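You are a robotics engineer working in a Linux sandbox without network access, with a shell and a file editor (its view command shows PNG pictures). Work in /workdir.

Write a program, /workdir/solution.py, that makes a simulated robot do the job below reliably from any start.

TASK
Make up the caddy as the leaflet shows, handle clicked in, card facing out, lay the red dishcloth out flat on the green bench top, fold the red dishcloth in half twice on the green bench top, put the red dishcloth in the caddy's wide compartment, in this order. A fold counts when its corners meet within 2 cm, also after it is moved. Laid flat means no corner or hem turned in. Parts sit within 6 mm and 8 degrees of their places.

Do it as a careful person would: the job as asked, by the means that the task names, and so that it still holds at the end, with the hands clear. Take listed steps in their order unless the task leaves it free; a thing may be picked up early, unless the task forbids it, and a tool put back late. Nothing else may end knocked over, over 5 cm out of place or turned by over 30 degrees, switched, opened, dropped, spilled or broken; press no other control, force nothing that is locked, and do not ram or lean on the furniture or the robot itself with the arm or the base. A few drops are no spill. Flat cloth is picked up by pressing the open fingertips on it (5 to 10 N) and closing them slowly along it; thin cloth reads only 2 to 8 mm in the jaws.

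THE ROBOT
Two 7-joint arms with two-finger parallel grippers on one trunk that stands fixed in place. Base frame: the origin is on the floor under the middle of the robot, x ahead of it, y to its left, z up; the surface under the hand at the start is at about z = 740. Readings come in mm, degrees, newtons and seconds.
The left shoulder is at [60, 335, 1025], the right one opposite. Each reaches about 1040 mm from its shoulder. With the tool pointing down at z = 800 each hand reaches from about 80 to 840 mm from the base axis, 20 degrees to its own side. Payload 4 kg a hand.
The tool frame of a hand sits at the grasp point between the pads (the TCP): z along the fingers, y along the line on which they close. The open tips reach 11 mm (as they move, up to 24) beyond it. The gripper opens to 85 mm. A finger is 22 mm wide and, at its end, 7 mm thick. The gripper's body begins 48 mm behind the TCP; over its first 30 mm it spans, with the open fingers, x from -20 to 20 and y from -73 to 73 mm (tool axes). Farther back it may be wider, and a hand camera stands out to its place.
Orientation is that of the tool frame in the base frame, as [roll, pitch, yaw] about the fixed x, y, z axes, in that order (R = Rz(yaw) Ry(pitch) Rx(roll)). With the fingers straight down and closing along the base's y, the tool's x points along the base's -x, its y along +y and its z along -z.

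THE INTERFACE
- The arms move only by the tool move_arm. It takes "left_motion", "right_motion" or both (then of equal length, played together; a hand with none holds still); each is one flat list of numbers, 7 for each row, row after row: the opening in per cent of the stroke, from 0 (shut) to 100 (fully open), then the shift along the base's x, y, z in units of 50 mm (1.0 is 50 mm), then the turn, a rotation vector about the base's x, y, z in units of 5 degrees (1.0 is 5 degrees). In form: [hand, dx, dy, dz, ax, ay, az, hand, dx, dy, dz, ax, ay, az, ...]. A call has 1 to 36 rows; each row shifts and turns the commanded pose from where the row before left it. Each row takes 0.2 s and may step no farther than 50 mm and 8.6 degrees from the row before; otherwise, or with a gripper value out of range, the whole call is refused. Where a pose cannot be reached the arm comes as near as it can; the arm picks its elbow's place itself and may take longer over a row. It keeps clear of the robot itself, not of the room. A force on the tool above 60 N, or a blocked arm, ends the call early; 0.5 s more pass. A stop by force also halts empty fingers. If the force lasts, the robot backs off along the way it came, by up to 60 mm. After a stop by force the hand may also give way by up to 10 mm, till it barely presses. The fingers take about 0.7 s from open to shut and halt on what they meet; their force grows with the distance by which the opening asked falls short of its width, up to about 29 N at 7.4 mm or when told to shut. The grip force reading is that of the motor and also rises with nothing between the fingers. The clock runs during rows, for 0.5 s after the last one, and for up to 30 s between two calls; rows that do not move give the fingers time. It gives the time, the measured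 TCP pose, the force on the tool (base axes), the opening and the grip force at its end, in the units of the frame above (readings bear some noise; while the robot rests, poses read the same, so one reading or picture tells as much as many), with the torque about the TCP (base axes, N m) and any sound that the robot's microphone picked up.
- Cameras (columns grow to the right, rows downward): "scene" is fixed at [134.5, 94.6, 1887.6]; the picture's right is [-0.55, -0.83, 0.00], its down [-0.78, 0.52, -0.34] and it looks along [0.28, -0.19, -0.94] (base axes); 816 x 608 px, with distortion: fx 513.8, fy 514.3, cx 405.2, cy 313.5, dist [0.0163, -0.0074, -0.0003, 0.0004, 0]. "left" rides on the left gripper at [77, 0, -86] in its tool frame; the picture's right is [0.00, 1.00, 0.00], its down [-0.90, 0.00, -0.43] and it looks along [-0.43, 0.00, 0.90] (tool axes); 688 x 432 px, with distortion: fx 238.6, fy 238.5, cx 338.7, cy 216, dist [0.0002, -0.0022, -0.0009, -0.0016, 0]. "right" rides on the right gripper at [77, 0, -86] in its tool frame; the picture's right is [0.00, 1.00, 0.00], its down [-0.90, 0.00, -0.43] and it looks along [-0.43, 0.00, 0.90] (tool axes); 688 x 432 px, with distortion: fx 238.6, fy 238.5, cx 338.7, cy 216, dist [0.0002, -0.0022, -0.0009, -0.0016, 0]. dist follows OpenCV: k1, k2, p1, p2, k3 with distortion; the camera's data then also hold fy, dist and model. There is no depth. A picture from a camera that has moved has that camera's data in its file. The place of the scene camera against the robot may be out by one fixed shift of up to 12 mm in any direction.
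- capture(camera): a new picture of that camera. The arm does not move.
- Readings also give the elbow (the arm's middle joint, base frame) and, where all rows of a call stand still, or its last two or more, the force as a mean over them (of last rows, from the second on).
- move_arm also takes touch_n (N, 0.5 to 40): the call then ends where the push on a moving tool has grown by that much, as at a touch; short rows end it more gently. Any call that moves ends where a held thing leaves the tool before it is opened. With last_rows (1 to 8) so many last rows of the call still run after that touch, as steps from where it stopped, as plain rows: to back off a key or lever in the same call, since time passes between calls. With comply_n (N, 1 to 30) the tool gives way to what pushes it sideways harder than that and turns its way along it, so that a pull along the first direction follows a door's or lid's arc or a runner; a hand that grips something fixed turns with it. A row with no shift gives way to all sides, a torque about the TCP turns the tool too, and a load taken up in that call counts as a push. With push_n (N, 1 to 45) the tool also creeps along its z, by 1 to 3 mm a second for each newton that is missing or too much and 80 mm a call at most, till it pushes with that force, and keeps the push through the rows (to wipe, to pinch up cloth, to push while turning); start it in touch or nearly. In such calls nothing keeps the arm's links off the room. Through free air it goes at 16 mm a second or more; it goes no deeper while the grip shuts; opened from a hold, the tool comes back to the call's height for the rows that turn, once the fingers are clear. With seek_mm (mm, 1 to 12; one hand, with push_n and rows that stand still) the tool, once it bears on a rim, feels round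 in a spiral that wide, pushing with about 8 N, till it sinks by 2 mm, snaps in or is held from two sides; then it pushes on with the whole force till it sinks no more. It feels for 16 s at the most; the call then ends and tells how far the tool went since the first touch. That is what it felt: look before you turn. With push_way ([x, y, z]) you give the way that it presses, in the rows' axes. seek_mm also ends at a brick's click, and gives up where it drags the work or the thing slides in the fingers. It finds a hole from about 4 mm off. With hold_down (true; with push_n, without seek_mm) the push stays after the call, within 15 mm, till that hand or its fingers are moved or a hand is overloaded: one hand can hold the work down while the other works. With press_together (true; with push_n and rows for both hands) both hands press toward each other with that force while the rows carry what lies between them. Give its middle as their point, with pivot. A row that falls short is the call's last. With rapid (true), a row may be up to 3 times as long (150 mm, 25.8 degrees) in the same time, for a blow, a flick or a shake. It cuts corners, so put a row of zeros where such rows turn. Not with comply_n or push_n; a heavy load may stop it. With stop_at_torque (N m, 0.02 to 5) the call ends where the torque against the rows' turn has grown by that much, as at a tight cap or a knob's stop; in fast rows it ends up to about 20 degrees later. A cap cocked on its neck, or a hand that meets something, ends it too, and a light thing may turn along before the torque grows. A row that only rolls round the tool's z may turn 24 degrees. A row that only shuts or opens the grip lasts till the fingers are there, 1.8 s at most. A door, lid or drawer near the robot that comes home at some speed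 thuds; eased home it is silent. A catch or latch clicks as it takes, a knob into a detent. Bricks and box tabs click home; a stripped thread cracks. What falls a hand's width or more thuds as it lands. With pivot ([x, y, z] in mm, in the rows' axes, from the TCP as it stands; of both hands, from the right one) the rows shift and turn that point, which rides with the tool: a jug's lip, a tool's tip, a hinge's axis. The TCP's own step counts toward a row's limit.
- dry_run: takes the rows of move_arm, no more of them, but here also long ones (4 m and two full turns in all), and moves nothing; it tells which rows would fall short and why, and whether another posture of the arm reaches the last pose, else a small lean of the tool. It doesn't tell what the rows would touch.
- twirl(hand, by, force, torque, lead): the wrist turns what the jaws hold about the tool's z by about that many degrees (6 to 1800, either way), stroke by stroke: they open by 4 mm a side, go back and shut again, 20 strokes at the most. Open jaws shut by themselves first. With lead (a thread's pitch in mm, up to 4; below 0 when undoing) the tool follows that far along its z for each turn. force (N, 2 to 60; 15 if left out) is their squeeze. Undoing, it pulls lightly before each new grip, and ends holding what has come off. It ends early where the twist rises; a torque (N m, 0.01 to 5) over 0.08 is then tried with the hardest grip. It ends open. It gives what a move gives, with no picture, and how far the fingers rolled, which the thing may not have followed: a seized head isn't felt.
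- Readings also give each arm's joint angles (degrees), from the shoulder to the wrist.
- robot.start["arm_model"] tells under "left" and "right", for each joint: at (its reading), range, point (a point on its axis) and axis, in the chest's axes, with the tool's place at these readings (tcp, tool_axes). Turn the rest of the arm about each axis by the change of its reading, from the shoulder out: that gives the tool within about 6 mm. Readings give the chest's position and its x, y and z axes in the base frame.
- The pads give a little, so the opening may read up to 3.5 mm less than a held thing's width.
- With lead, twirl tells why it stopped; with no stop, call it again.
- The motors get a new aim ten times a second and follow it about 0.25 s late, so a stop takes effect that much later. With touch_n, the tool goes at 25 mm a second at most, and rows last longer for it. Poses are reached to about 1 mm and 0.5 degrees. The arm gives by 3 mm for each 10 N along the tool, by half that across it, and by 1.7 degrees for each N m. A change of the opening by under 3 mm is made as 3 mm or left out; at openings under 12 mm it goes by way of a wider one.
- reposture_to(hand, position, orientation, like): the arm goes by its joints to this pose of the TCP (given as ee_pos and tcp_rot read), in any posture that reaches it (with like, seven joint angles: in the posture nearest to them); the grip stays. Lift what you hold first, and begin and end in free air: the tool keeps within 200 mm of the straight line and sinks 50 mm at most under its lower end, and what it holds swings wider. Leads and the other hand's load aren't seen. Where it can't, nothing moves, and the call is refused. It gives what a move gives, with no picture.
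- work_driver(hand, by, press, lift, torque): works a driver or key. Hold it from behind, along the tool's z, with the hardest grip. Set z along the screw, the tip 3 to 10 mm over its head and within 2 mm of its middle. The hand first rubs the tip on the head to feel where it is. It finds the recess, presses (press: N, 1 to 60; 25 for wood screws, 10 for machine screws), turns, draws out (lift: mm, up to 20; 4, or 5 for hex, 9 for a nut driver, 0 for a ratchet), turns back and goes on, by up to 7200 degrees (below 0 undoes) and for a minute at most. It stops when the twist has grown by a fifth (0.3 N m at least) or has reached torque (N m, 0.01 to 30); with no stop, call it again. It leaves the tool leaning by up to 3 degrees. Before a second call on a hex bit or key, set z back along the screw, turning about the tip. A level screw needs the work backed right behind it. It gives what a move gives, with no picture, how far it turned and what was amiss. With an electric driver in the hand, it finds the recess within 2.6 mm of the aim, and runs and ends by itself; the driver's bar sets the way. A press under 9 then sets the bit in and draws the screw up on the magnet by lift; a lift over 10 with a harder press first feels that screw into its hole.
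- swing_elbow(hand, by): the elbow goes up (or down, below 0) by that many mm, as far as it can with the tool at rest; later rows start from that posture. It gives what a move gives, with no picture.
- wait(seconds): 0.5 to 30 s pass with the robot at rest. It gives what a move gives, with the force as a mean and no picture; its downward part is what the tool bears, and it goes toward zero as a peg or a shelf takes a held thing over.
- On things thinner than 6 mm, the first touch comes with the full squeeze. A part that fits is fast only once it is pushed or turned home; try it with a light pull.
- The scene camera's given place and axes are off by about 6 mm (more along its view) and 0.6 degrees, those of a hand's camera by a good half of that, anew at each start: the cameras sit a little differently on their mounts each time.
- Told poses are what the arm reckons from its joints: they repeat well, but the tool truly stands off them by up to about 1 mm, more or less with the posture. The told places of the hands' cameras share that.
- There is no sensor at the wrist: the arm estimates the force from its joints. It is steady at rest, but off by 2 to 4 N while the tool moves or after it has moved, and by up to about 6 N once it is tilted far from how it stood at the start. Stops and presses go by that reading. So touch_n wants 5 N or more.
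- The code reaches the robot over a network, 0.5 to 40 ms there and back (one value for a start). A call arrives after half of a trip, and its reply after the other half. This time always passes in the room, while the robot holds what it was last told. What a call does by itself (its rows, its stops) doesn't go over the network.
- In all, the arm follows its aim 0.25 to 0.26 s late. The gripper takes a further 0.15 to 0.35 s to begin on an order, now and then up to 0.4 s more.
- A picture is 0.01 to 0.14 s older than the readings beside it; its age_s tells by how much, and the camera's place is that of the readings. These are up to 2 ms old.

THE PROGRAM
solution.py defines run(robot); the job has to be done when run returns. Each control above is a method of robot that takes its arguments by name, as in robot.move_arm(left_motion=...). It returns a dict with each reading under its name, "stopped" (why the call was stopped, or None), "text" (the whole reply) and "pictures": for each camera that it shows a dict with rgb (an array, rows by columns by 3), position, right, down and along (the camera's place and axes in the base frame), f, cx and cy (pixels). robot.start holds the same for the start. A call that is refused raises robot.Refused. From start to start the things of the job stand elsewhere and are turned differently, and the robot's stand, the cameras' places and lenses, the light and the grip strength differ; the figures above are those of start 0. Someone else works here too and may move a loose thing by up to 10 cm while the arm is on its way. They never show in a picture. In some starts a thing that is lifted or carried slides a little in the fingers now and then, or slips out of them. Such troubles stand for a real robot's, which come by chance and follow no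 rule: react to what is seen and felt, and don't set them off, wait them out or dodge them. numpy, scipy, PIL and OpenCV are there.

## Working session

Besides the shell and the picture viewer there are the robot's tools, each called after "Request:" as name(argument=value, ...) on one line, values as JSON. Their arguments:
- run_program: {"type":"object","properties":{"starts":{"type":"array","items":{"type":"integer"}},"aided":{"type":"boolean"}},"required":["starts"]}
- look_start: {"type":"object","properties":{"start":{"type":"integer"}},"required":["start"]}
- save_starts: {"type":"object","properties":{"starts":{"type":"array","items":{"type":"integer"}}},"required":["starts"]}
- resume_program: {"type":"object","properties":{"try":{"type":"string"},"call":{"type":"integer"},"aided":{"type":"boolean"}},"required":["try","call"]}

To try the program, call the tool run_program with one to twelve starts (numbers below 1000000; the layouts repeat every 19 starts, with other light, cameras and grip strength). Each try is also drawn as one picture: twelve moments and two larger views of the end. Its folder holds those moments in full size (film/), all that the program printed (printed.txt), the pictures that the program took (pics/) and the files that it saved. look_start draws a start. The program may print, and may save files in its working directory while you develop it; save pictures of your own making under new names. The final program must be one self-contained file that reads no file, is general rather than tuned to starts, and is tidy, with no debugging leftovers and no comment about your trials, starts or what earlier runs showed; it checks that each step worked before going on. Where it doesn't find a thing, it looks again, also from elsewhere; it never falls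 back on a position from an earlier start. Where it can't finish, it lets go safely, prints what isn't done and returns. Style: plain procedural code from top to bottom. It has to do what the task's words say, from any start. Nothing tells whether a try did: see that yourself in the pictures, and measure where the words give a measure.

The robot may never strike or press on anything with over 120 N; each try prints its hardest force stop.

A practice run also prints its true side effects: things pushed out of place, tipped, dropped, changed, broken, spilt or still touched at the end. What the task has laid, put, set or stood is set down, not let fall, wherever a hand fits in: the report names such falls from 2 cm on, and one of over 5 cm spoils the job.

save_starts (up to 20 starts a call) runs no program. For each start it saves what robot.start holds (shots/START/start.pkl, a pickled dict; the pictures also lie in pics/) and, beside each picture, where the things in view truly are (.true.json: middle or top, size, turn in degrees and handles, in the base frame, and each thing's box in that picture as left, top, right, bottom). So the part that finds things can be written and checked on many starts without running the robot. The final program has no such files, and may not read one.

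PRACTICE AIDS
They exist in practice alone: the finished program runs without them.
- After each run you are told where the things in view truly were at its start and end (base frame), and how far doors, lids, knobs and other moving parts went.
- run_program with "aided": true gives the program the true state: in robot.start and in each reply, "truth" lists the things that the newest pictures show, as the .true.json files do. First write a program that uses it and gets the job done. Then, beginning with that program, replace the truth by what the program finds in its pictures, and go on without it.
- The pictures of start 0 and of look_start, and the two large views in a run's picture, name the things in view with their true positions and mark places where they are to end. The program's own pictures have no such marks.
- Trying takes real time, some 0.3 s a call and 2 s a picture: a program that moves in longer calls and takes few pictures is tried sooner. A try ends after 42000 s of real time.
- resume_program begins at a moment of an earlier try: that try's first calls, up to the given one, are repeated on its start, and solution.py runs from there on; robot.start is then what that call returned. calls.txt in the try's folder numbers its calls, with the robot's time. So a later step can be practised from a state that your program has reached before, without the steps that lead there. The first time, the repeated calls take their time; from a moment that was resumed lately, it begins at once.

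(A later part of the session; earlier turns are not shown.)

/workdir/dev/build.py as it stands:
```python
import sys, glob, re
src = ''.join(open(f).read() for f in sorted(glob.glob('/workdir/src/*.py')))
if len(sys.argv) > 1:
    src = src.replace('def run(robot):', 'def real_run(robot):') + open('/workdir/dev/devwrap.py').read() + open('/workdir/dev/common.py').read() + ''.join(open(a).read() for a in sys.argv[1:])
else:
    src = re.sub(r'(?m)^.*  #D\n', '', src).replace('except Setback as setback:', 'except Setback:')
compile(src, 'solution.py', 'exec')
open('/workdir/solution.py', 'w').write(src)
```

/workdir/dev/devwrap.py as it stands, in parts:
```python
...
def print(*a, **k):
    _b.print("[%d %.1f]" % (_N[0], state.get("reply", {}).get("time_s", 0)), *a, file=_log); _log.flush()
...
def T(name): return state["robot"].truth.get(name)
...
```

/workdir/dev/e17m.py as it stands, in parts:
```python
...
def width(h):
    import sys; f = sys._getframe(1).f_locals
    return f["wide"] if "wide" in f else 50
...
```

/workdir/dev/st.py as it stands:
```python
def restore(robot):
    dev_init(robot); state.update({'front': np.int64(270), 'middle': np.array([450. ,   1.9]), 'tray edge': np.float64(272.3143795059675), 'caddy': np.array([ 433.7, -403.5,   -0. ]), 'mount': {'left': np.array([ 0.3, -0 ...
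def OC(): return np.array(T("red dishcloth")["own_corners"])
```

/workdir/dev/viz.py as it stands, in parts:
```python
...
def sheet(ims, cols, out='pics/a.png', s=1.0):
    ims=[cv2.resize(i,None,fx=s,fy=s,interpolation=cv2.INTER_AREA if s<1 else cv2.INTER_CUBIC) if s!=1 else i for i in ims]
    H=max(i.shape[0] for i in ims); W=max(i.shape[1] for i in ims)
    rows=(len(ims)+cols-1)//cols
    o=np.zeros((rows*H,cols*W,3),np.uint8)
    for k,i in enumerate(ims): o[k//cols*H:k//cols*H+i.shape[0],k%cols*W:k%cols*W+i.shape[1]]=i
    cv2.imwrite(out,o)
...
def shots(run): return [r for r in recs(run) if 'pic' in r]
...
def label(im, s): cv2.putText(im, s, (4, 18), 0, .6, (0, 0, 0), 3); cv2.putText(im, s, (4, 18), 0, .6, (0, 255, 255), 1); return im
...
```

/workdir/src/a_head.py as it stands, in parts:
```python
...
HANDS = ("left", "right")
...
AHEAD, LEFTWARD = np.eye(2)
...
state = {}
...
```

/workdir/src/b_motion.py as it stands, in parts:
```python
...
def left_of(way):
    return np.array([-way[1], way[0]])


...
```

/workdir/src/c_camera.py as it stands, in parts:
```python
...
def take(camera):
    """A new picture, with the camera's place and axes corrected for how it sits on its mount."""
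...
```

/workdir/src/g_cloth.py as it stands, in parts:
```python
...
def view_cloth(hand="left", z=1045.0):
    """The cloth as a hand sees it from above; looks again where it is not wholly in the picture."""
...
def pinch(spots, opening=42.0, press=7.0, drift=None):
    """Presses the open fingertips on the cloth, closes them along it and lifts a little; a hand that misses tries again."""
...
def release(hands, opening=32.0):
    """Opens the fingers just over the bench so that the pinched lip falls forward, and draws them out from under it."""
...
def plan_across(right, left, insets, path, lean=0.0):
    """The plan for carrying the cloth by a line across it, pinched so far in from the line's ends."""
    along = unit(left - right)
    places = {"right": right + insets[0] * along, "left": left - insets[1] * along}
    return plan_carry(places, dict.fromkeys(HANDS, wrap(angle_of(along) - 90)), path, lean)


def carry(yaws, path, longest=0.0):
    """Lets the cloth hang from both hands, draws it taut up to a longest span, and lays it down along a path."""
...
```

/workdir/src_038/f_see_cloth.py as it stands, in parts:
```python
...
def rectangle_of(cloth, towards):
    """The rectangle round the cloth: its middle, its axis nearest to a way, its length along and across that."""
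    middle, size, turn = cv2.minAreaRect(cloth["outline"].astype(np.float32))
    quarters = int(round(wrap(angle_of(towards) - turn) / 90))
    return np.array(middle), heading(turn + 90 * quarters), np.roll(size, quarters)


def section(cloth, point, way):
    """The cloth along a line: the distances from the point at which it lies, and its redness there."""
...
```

```bash
cd /workdir; r=039_start10; n=$(grep -n FLAT runs/$r/log.txt | head -1 | cut -d: -f1); sed -n "$n,\$p" runs/$r/log.txt | cut -c1-230
```

```text
[19 241.9] FLAT
[19 241.9]       cloth 327,-150,1 621,-146,2 621,147,3 328,143,1 d [294, 293, 293, 293, 417, 411] open 0.99
[25 254.8] pinch [('left', array([474.8, 127.8, 765.5, 270.4,   0.1,  -0.3]), 2.8), ('right', array([ 475.9, -131.1,  765.7,   90.3,    0.2,    0. ]), 2.4)]
[25 254.8]       cloth 346,-153,1 605,-148,2 606,149,3 345,142,1 d [259, 297, 261, 295, 398, 389] open 0.88
[26 255.7]    lifted [2.8, 2.4]
[28 259.9] hangs [(array([237.4, 129.7, 911.4, 269.9,  -0.1,  -0.1]), 2.8), (array([ 238.6, -128. ,  911.9,   89.7,   -0.2,    0.2]), 2.4)]
[28 259.9]       cloth 242,-147,14 249,-145,17 248,150,15 242,143,19 d [7, 295, 10, 290, 297, 288] open 0.1
[29 263.6] laid [(array([480.2, 129.7, 771.9, 269.9, -44.9,   0.2]), 2.8), (array([ 480.2, -130.3,  772.3,   90.2,  -44.8,   -0.1]), 2.4)]
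[29 263.6]       cloth 333,-150,2 332,-147,1 331,149,1 334,144,3 d [3, 296, 6, 294, 299, 291] open 0.49
[34 275.6]    see: area 0.54 whole ['3:145/f2', '2:2/f5', '0:147/f3', '0:1/f4'] open 0.52
[34 275.6] FOLDED [154. 303.] 1.0713912009512485
[34 275.6]       cloth 334,-150,2 333,-148,1 332,149,1 335,144,3 d [2, 297, 6, 294, 299, 292] open 0.52
[40 288.9] pinch [('left', array([467.4,  -1.6, 767.1, 180.6, -10.7,  -0.4]), 5.2), ('right', array([355.3,  -1.2, 767.3, 180.3,  11.2,   0.5]), 3.6)]
[40 288.9]       cloth 334,-121,2 333,-119,1 342,124,1 340,112,3 d [2, 243, 12, 233, 245, 231] open 0.42
[41 289.9]    lifted [4.8, 3.6]
[43 295.4] hangs [(array([237.4,  80. , 900. , 269.9,   0.1, -11. ]), 4.3), (array([237.6, -30. , 899.9, 269.8,   0.2,  11.1]), 3.2)]
[43 295.4]       cloth 252,-52,20 250,-50,15 245,-61,23 235,-50,37 d [5, 14, 20, 24, 11, 26] open 0.1
[44 298.7] laid [(array([450.5,  79.7, 771.1, 270.2, -45.1, -11.4]), 4.3), (array([450.5, -29.6, 771.6, 270. , -44.9,  11.2]), 3.2)]
[44 298.7]       cloth 324,-58,1 320,-54,2 320,-63,2 326,-61,5 d [5, 9, 7, 5, 6, 9] open 0.24
[49 311.1]    see: area 0.27 whole ['1:141/f7', '3:141/f4', '2:2/f6'] open 0.25
[49 311.1] FOLDED [151.7 156.8] 1.0778121284185493
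[49 311.1]       cloth 326,-58,1 322,-55,2 322,-63,2 327,-61,4 d [5, 8, 5, 4, 6, 8] open 0.25
[52 318.8] spot caddy [ 433.4 -403.2   -0.1] 1.00 [-1.6  1.1 -0.1]
[55 327.0] caddy grip 72.0 [ 0.4 -0.2 -1.1  0.2  0.2  0. ]
[63 344.1] spot caddy [ 433.2 -262.3 -179.6] 0.96 [-1.8  0.4  0.4]
[66 350.6]    see: area 0.27 whole ['1:141/f6', '3:142/f4', '2:2/f5'] open 0.25
[66 350.6] FOLDED [152.1 156.3] 1.0760998810939357
[66 350.6]       cloth 326,-58,1 322,-55,2 322,-63,2 327,-61,4 d [5, 8, 5, 4, 6, 8] open 0.25
[72 362.0] pinch [('left', array([437.9,  71.7, 767.7, 272.4,  -7.5,  -5.2]), 5.6), ('right', array([442.2, -39.8, 770.2,  91.8,  -8. ,   5. ]), 3.6)]
[72 362.0]       cloth 322,-53,1 319,-48,2 317,-56,2 328,-56,6 d [5, 8, 11, 8, 5, 12] open 0.22
[73 363.0]    lifted [5.2, 3.2]
[75 367.4] hangs [(array([243.3,  56. , 925.1, 269.9,  -0.4,  -5. ]), 5.2), (array([244.3, -55.2, 924.3,  90.3,   0.2,   5. ]), 3.2)]
[75 367.4]       cloth 259,-62,25 253,-54,25 251,-65,32 245,-65,55 d [10, 13, 23, 33, 11, 32] open 0.08
[76 372.4] laid [(array([ 413.6, -207.9,  777.4,  269.9,    0.1,   -5.1]), 5.2), (array([ 414. , -318.4,  778.7,   89.6,   -0.1,    4.7]), 3.2)]
[76 372.4]       cloth 288,-327,5 285,-322,14 285,-329,20 301,-333,11 d [10, 9, 18, 15, 15, 19] open 0.23
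[81 384.9]    see: area 0.27 whole ['1:141/f9', '3:181/f26', '3:124/f9'] open 0.26
[81 384.9] FOLDED [155.6 157.3] 1.086087990487515
[81 384.9]       cloth 290,-326,5 285,-321,7 285,-329,15 302,-333,10 d [7, 11, 18, 14, 11, 21] open 0.26
[81 384.9] DONE
[81 384.9]       cloth 290,-326,5 285,-321,7 285,-329,15 302,-333,10 d [7, 11, 18, 14, 11, 21] open 0.26
```

```bash
cd /workdir
cat > dev/e30.py <<'E'
def rel():
    oc = OC(); return (oc - oc.mean(0))[:, :2].T.round().tolist(), int(max(np.linalg.norm(a - b) for a in oc for b in oc))
def scoop_cycle(tag, opening, press, lean, drift, centre, lay_lean=0, inset=20):
    cloth = view_cloth(z=1000)
    print("#### ", tag, (opening, press, lean, drift, centre), "before", rel(), "size", rectangle_of(cloth, AHEAD)[2])
    middle, way, _ = rectangle_of(cloth, AHEAD)
    lip = middle + (section(cloth, middle, way)[0][-1] - centre) * way
    ticks = section(cloth, lip - 20 * way, left_of(way))[0]
    path = [(-32, 20, 925, 0), (-30, 20, 845, 0), (25, 20, 800, lay_lean), (135, 20, 780, lay_lean), (185, 20, 774, lay_lean)]
    plan = plan_across(lip + ticks[0] * left_of(way), lip + ticks[-1] * left_of(way), (inset, inset), path, lean)
    x0 = OC()[:, 0]
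    pinch(plan[0], opening=opening, press=press, drift=-drift * way)
    print("#### moved", OC()[:, 0] - x0, [width(h) for h in HANDS])
    take("right")
    carry(plan[1], path)
    release(HANDS)
    state["cloth"] = np.array([state["front"] + 130, 20])
    print("#### after", rel())
def dev_main(robot):
    restore(robot)
    scoop_cycle("b", 44, 6, -6, 21, 12)
    scoop_cycle("c", 54, 5, -10, 26, 10)
    scoop_cycle("d", 70, 6, -6, 33, 22)
    scoop_cycle("e", 60, 8, -12, 28, 12)
    scoop_cycle("a", 54, 5, -8, 19, 10)
E
python - <<'E'
import re
s=open('/workdir/dev/st.py').read()
s=re.sub(r'state\["cloth"\] = np.array\(.*\)','state["cloth"] = np.array([398., 16.])',s); open('/workdir/dev/st.py','w').write(s); print(s)
E
python dev/build.py dev/st.py dev/e30.py; grep -n "^6[4-8]\|^1[56][0-9]" runs/039_start10/calls.txt | head; head -3 runs/039_start10/calls.txt | cut -c1-150; wc -l runs/039_start10/calls.txt
```

```text
def restore(robot):
    dev_init(robot); state.update({'front': np.int64(270), 'middle': np.array([450. ,   1.9]), 'tray edge': np.float64(272.3143795059675), 'caddy': np.array([ 433.7, -403.5,   -0. ]), 'mount': {'left': np.array([ 0.3, -0.6, -3.7, -0. ,  0.1,  0. ]), 'right': np.array([-1. , -1.9, -3. , -0.3, -0.2, -0.1]), 'scene': np.array([0., 0., 0., 0., 0., 0.])}}); state["cloth"] = np.array([398., 16.])
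def OC(): return np.array(T("red dishcloth")["own_corners"])

64:64 133.1 s move_arm
65:65 135.0 s move_arm
66:66 138.3 s move_arm
67:67 139.4 s move_arm
68:68 140.8 s move_arm
150:150 332.1 s move_arm
151:151 337.4 s move_arm
152:152 338.1 s move_arm
153:153 339.2 s move_arm
154:154 340.2 s move_arm
1 8.3 s reposture_to
2 16.2 s reposture_to
3 17.9 s move_arm
175 runs/039_start10/calls.txt
```

Request:
resume_program(try="runs/039_start10", call=160, aided=true)

```text
start 10: the program ran to its end; ended at 512 s after 84 calls; force stops 0; side effects: none; picture: runs/040_start10/film.png
truly, at the start (base frame, mm): teal caddy middle [525.0, -181.0, 760.0], turned -88.0 degrees; white caddy insert middle [493.0, 390.0, 771.0], turned -6.0 degrees; dish gel bottle middle [401.0, 473.0, 810.0], turned -96.0 degrees; scouring powder tub middle [393.0, 401.0, 796.0], turned -96.0 degrees; pot brush middle [385.0, 329.0, 790.0], turned -96.0 degrees; combo price card middle [332.0, 458.0, 773.0], turned -96.0 degrees; green scouring pad middle [319.0, 347.0, 771.0], turned -96.0 degrees; teal caddy handle middle [557.0, 384.0, 811.0], turned -6.0 degrees; red dishcloth middle [491.0, 35.0, 760.0], its own corners [[448.0, 84.0, 741.0], [418.0, -29.0, 769.0], [491.0, -79.0, 772.0], [585.0, 81.0, 741.0]], 30% lying open; green bench top top [670.0, 65.0, 740.0], turned 90.0 degrees; caddy's wide compartment top [515.0, -232.0, 744.0], turned -88.0 degrees; caddy parts tray middle [443.0, 396.0, 755.0], turned -96.0 degrees; caddy leaflet middle [845.0, 15.0, 873.0], turned -92.0 degrees; yellow t-shirt middle [798.0, 459.0, 772.0], its own corners (two of the hem, then the upper outer ends) [[719.0, 455.0, 741.0], [791.0, 463.0, 741.0], [847.0, 361.0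, 741.0], [743.0, 536.0, 741.0]], the middle of its top edge [882.0, 436.0, 745.0], 20% lying open
truly, at the end (base frame, mm): teal caddy middle [435.0, -274.0, 760.0], turned -180.0 degrees; white caddy insert middle [493.0, 390.0, 771.0], turned -6.0 degrees; dish gel bottle middle [401.0, 473.0, 810.0], turned -96.0 degrees; scouring powder tub middle [393.0, 401.0, 796.0], turned -96.0 degrees; pot brush middle [385.0, 329.0, 790.0], turned -96.0 degrees; combo price card middle [332.0, 458.0, 773.0], turned -96.0 degrees; green scouring pad middle [319.0, 347.0, 771.0], turned -96.0 degrees; teal caddy handle middle [557.0, 384.0, 811.0], turned -6.0 degrees; red dishcloth middle [402.0, 26.0, 747.0], its own corners [[382.0, -89.0, 741.0], [287.0, -19.0, 742.0], [295.0, 30.0, 745.0], [407.0, -59.0, 754.0]], 32% lying open; green bench top top [670.0, 65.0, 740.0], turned 90.0 degrees; caddy's wide compartment top [385.0, -263.0, 744.0], turned -180.0 degrees; caddy parts tray middle [443.0, 396.0, 755.0], turned -96.0 degrees; caddy leaflet middle [845.0, 15.0, 873.0], turned -92.0 degrees
```

```bash
cd /workdir; grep -E "####|hangs|cloth .* open 0.(0|1)|Error|Setback|Slipped" runs/040_start10/log.txt | cut -c1-220; python - <<'E'
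import sys; sys.path.insert(0,'/workdir')
from dev.viz import *
ims=[label(np.ascontiguousarray(cv2.imread(r['file'])[150:400,200:480]),str(r['n'])) for r in shots('runs/040_start10') if r['kw']['camera']=='right']
sheet(ims,3,s=1.6)
E
```

```text
[2 351.8] ####  b (44, 6, -6, 21, 12) before ([[2.0, -2.0, -2.0, 3.0], [1.0, 4.0, -4.0, -2.0]], 8) size [152.  156.5]
[9 364.4] #### moved [-3. -3. -3. 19.] [3.6, 2.8]
[12 368.2] hangs [(array([237.2,  76.7, 924.8, 269.6,  -0.1,  -4.8]), 3.6), (array([238.2, -36.8, 925.1,  89.8,  -0.4,   4.8]), 2.8)]
[12 368.2]       cloth 250,-35,27 239,-34,30 237,-42,29 228,-53,80 d [11, 8, 52, 60, 14, 54] open 0.08
[15 374.9] #### after ([[-2.0, -2.0, -14.0, 18.0], [1.0, 2.0, 3.0, -5.0]], 33)
[18 382.9] ####  c (54, 5, -10, 26, 10) before ([[-2.0, -2.0, -14.0, 18.0], [1.0, 2.0, 3.0, -5.0]], 33) size [157. 157.]
[25 395.9] #### moved [-13. -13. -11.  -3.] [3.2, 3.2]
[28 399.4] hangs [(array([237.4,  73.9, 924.5, 269.9,  -0.2,  -5.1]), 3.2), (array([238.2, -33.6, 924.3,  90.1,  -0. ,   4.8]), 3.2)]
[28 399.4]       cloth 253,-46,25 265,4,3 228,35,-15 243,-49,71 d [55, 51, 121, 47, 93, 88] open 0.09
[31 406.0] #### after ([[7.0, -14.0, -31.0, 39.0], [-34.0, 20.0, 54.0, -40.0]], 117)
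[34 413.8] ####  d (70, 6, -6, 33, 22) before ([[7.0, -14.0, -31.0, 39.0], [-34.0, 20.0, 54.0, -40.0]], 117) size [194.6 166.5]
[41 428.0] #### moved [ -6.  -9. -10.  -7.] [5.2, 4.3]
[44 433.0] hangs [(array([237.7,  74. , 924.3, 270.5,  -0.3,  -5. ]), 5.2), (array([238.8, -32.5, 925.9,  90.1,  -0.2,   5.2]), 4.3)]
[44 433.0]       cloth 233,-72,60 248,-5,-3 215,33,2 225,-51,96 d [93, 50, 126, 42, 121, 111] open 0.09
[47 440.1] #### after ([[22.0, -38.0, -33.0, 49.0], [-56.0, 18.0, 74.0, -36.0]], 141)
[50 447.1] ####  e (60, 8, -12, 28, 12) before ([[22.0, -38.0, -33.0, 49.0], [-56.0, 18.0, 74.0, -36.0]], 141) size [192.2 189.8]
[57 459.8] #### moved [-3. -4.  0. -4.] [4.8, 4.8]
[60 464.2] hangs [(array([238.1,  73.5, 923.6, 270. ,  -0. ,  -5. ]), 4.8), (array([239.6, -33.6, 925. ,  89.8,  -0.1,   5. ]), 4.8)]
[60 464.2]       cloth 231,-72,59 248,12,-11 232,51,8 225,-44,91 d [110, 46, 126, 42, 133, 118] open 0.09
[63 472.3] #### after ([[21.0, -44.0, -25.0, 48.0], [-61.0, 26.0, 73.0, -38.0]], 141)
[66 479.4] ####  a (54, 5, -8, 19, 10) before ([[21.0, -44.0, -25.0, 48.0], [-61.0, 26.0, 73.0, -38.0]], 141) size [196.4 187.1]
[78 501.4] #### moved [ 7.  6.  6. 12.] [2.8, 4.3]
[81 505.7] hangs [(array([238.9,  73.1, 924.8, 269.9,   0.1,  -4.9]), 2.8), (array([238.6, -33.7, 924.3,  89.9,  -0.1,   5. ]), 4.3)]
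[81 505.7]       cloth 243,-90,81 234,-17,-16 240,29,-5 234,-50,104 d [121, 47, 134, 47, 146, 124] open 0.09
[84 512.2] #### after ([[39.0, -56.0, -48.0, 64.0], [-55.0, 15.0, 64.0, -25.0]], 147)
```

View /workdir/pics/a.png

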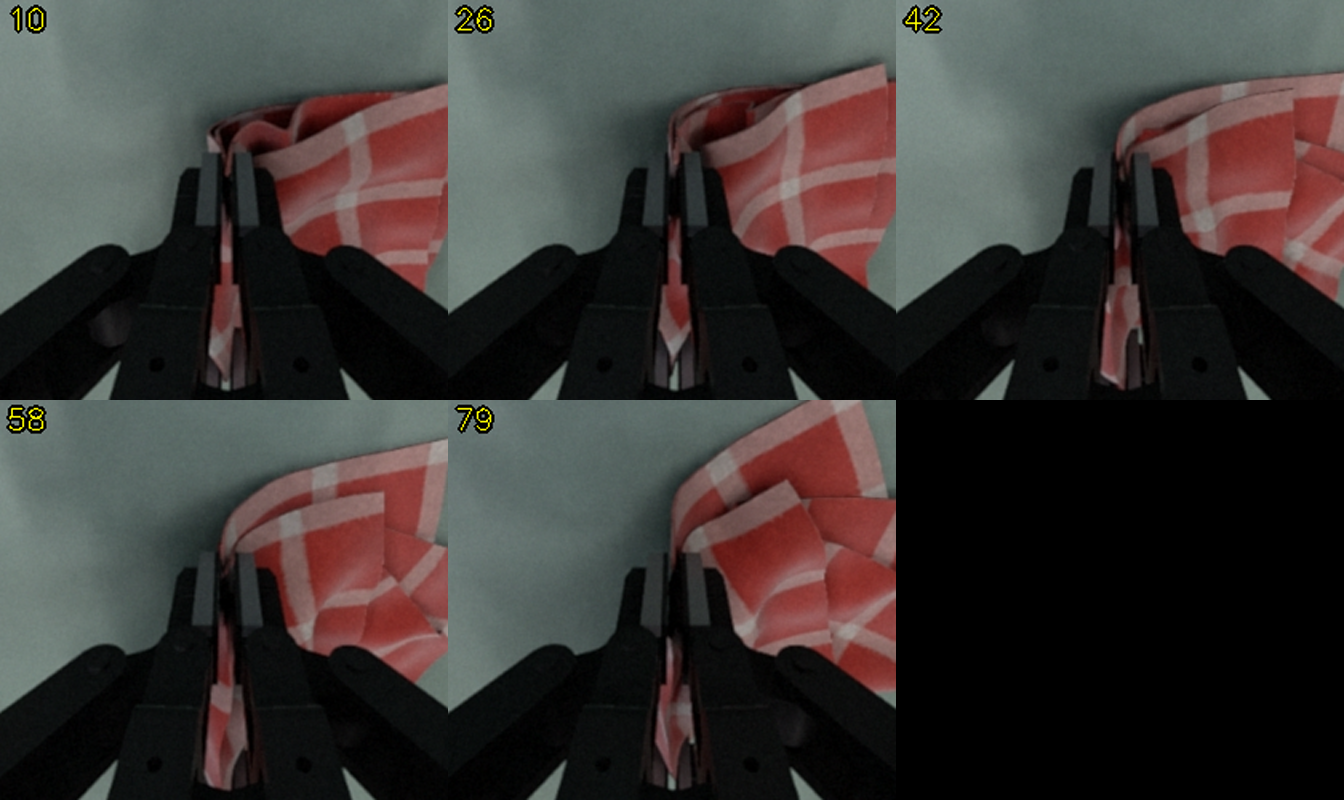

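```bash
cd /workdir; wc -l src/*.py; ls dev runs | head -150
```

```text
   63 src/a_head.py
  253 src/b_motion.py
   54 src/c_camera.py
  207 src/d_see_parts.py
  250 src/e_assembly.py
  225 src/f_see_cloth.py
  446 src/g_cloth.py
 1498 total
dev:
b.py
build.py
c_fit.npy
calls.py
cl.py
common.py
cv.py
cz.py
devwrap.py
e1.py
e10.py
e11.py
e12.py
e13.py
e14.py
e15.py
e16.py
e17.py
e17m.py
e18.py
e18m.py
e19.py
e2.py
e20.py
e21.py
e22.py
e23.py
e24.py
e25.py
e26.py
e27.py
e28.py
e28m.py
e29.py
e3.py
e30.py
e4.py
e5.py
e6.py
e7.py
e8.py
e9.py
ed.py
last.py
lib0.py
m1.py
m2.py
m3.py
m4.py
mkstate.py
mock.py
mounts.pkl
old_see.py
pm.py
pp.py
raw.py
sm.py
st.py
t_fit.npy
tc.py
v1.py
v2.py
v3.py
v4.py
v5.py
v6.py
viz.py

runs:
002_start0
003_start2
004_start2
005_start1
005_start11
005_start6
006_start1
006_start11
006_start6
007_start1
007_start11
007_start16
007_start6
008_start1
008_start11
008_start16
008_start6
009_start1
009_start12
009_start14
009_start3
009_start6
009_start8
010_start6
011_start1
012_start6
013_start6
014_start6
015_start6
016_start6
017_start6
018_start6
019_start6
020_start6
021_start12
021_start18
021_start3
021_start8
022_start10
022_start13
022_start18
022_start8
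023_start0
023_start1
023_start12
023_start16
023_start17
023_start2
023_start5
023_start8
024_start0
024_start10
024_start12
024_start18
024_start3
024_start8
025_start8
026_start0
026_start1
026_start10
026_start12
026_start14
026_start16
026_start18
026_start2
026_start3
026_start5
026_start6
026_start8
027_start10
028_start10
029_start10
030_start6
031_start6
032_start6
033_start6
034_start6
035_start6
036_start6
037_start10
```

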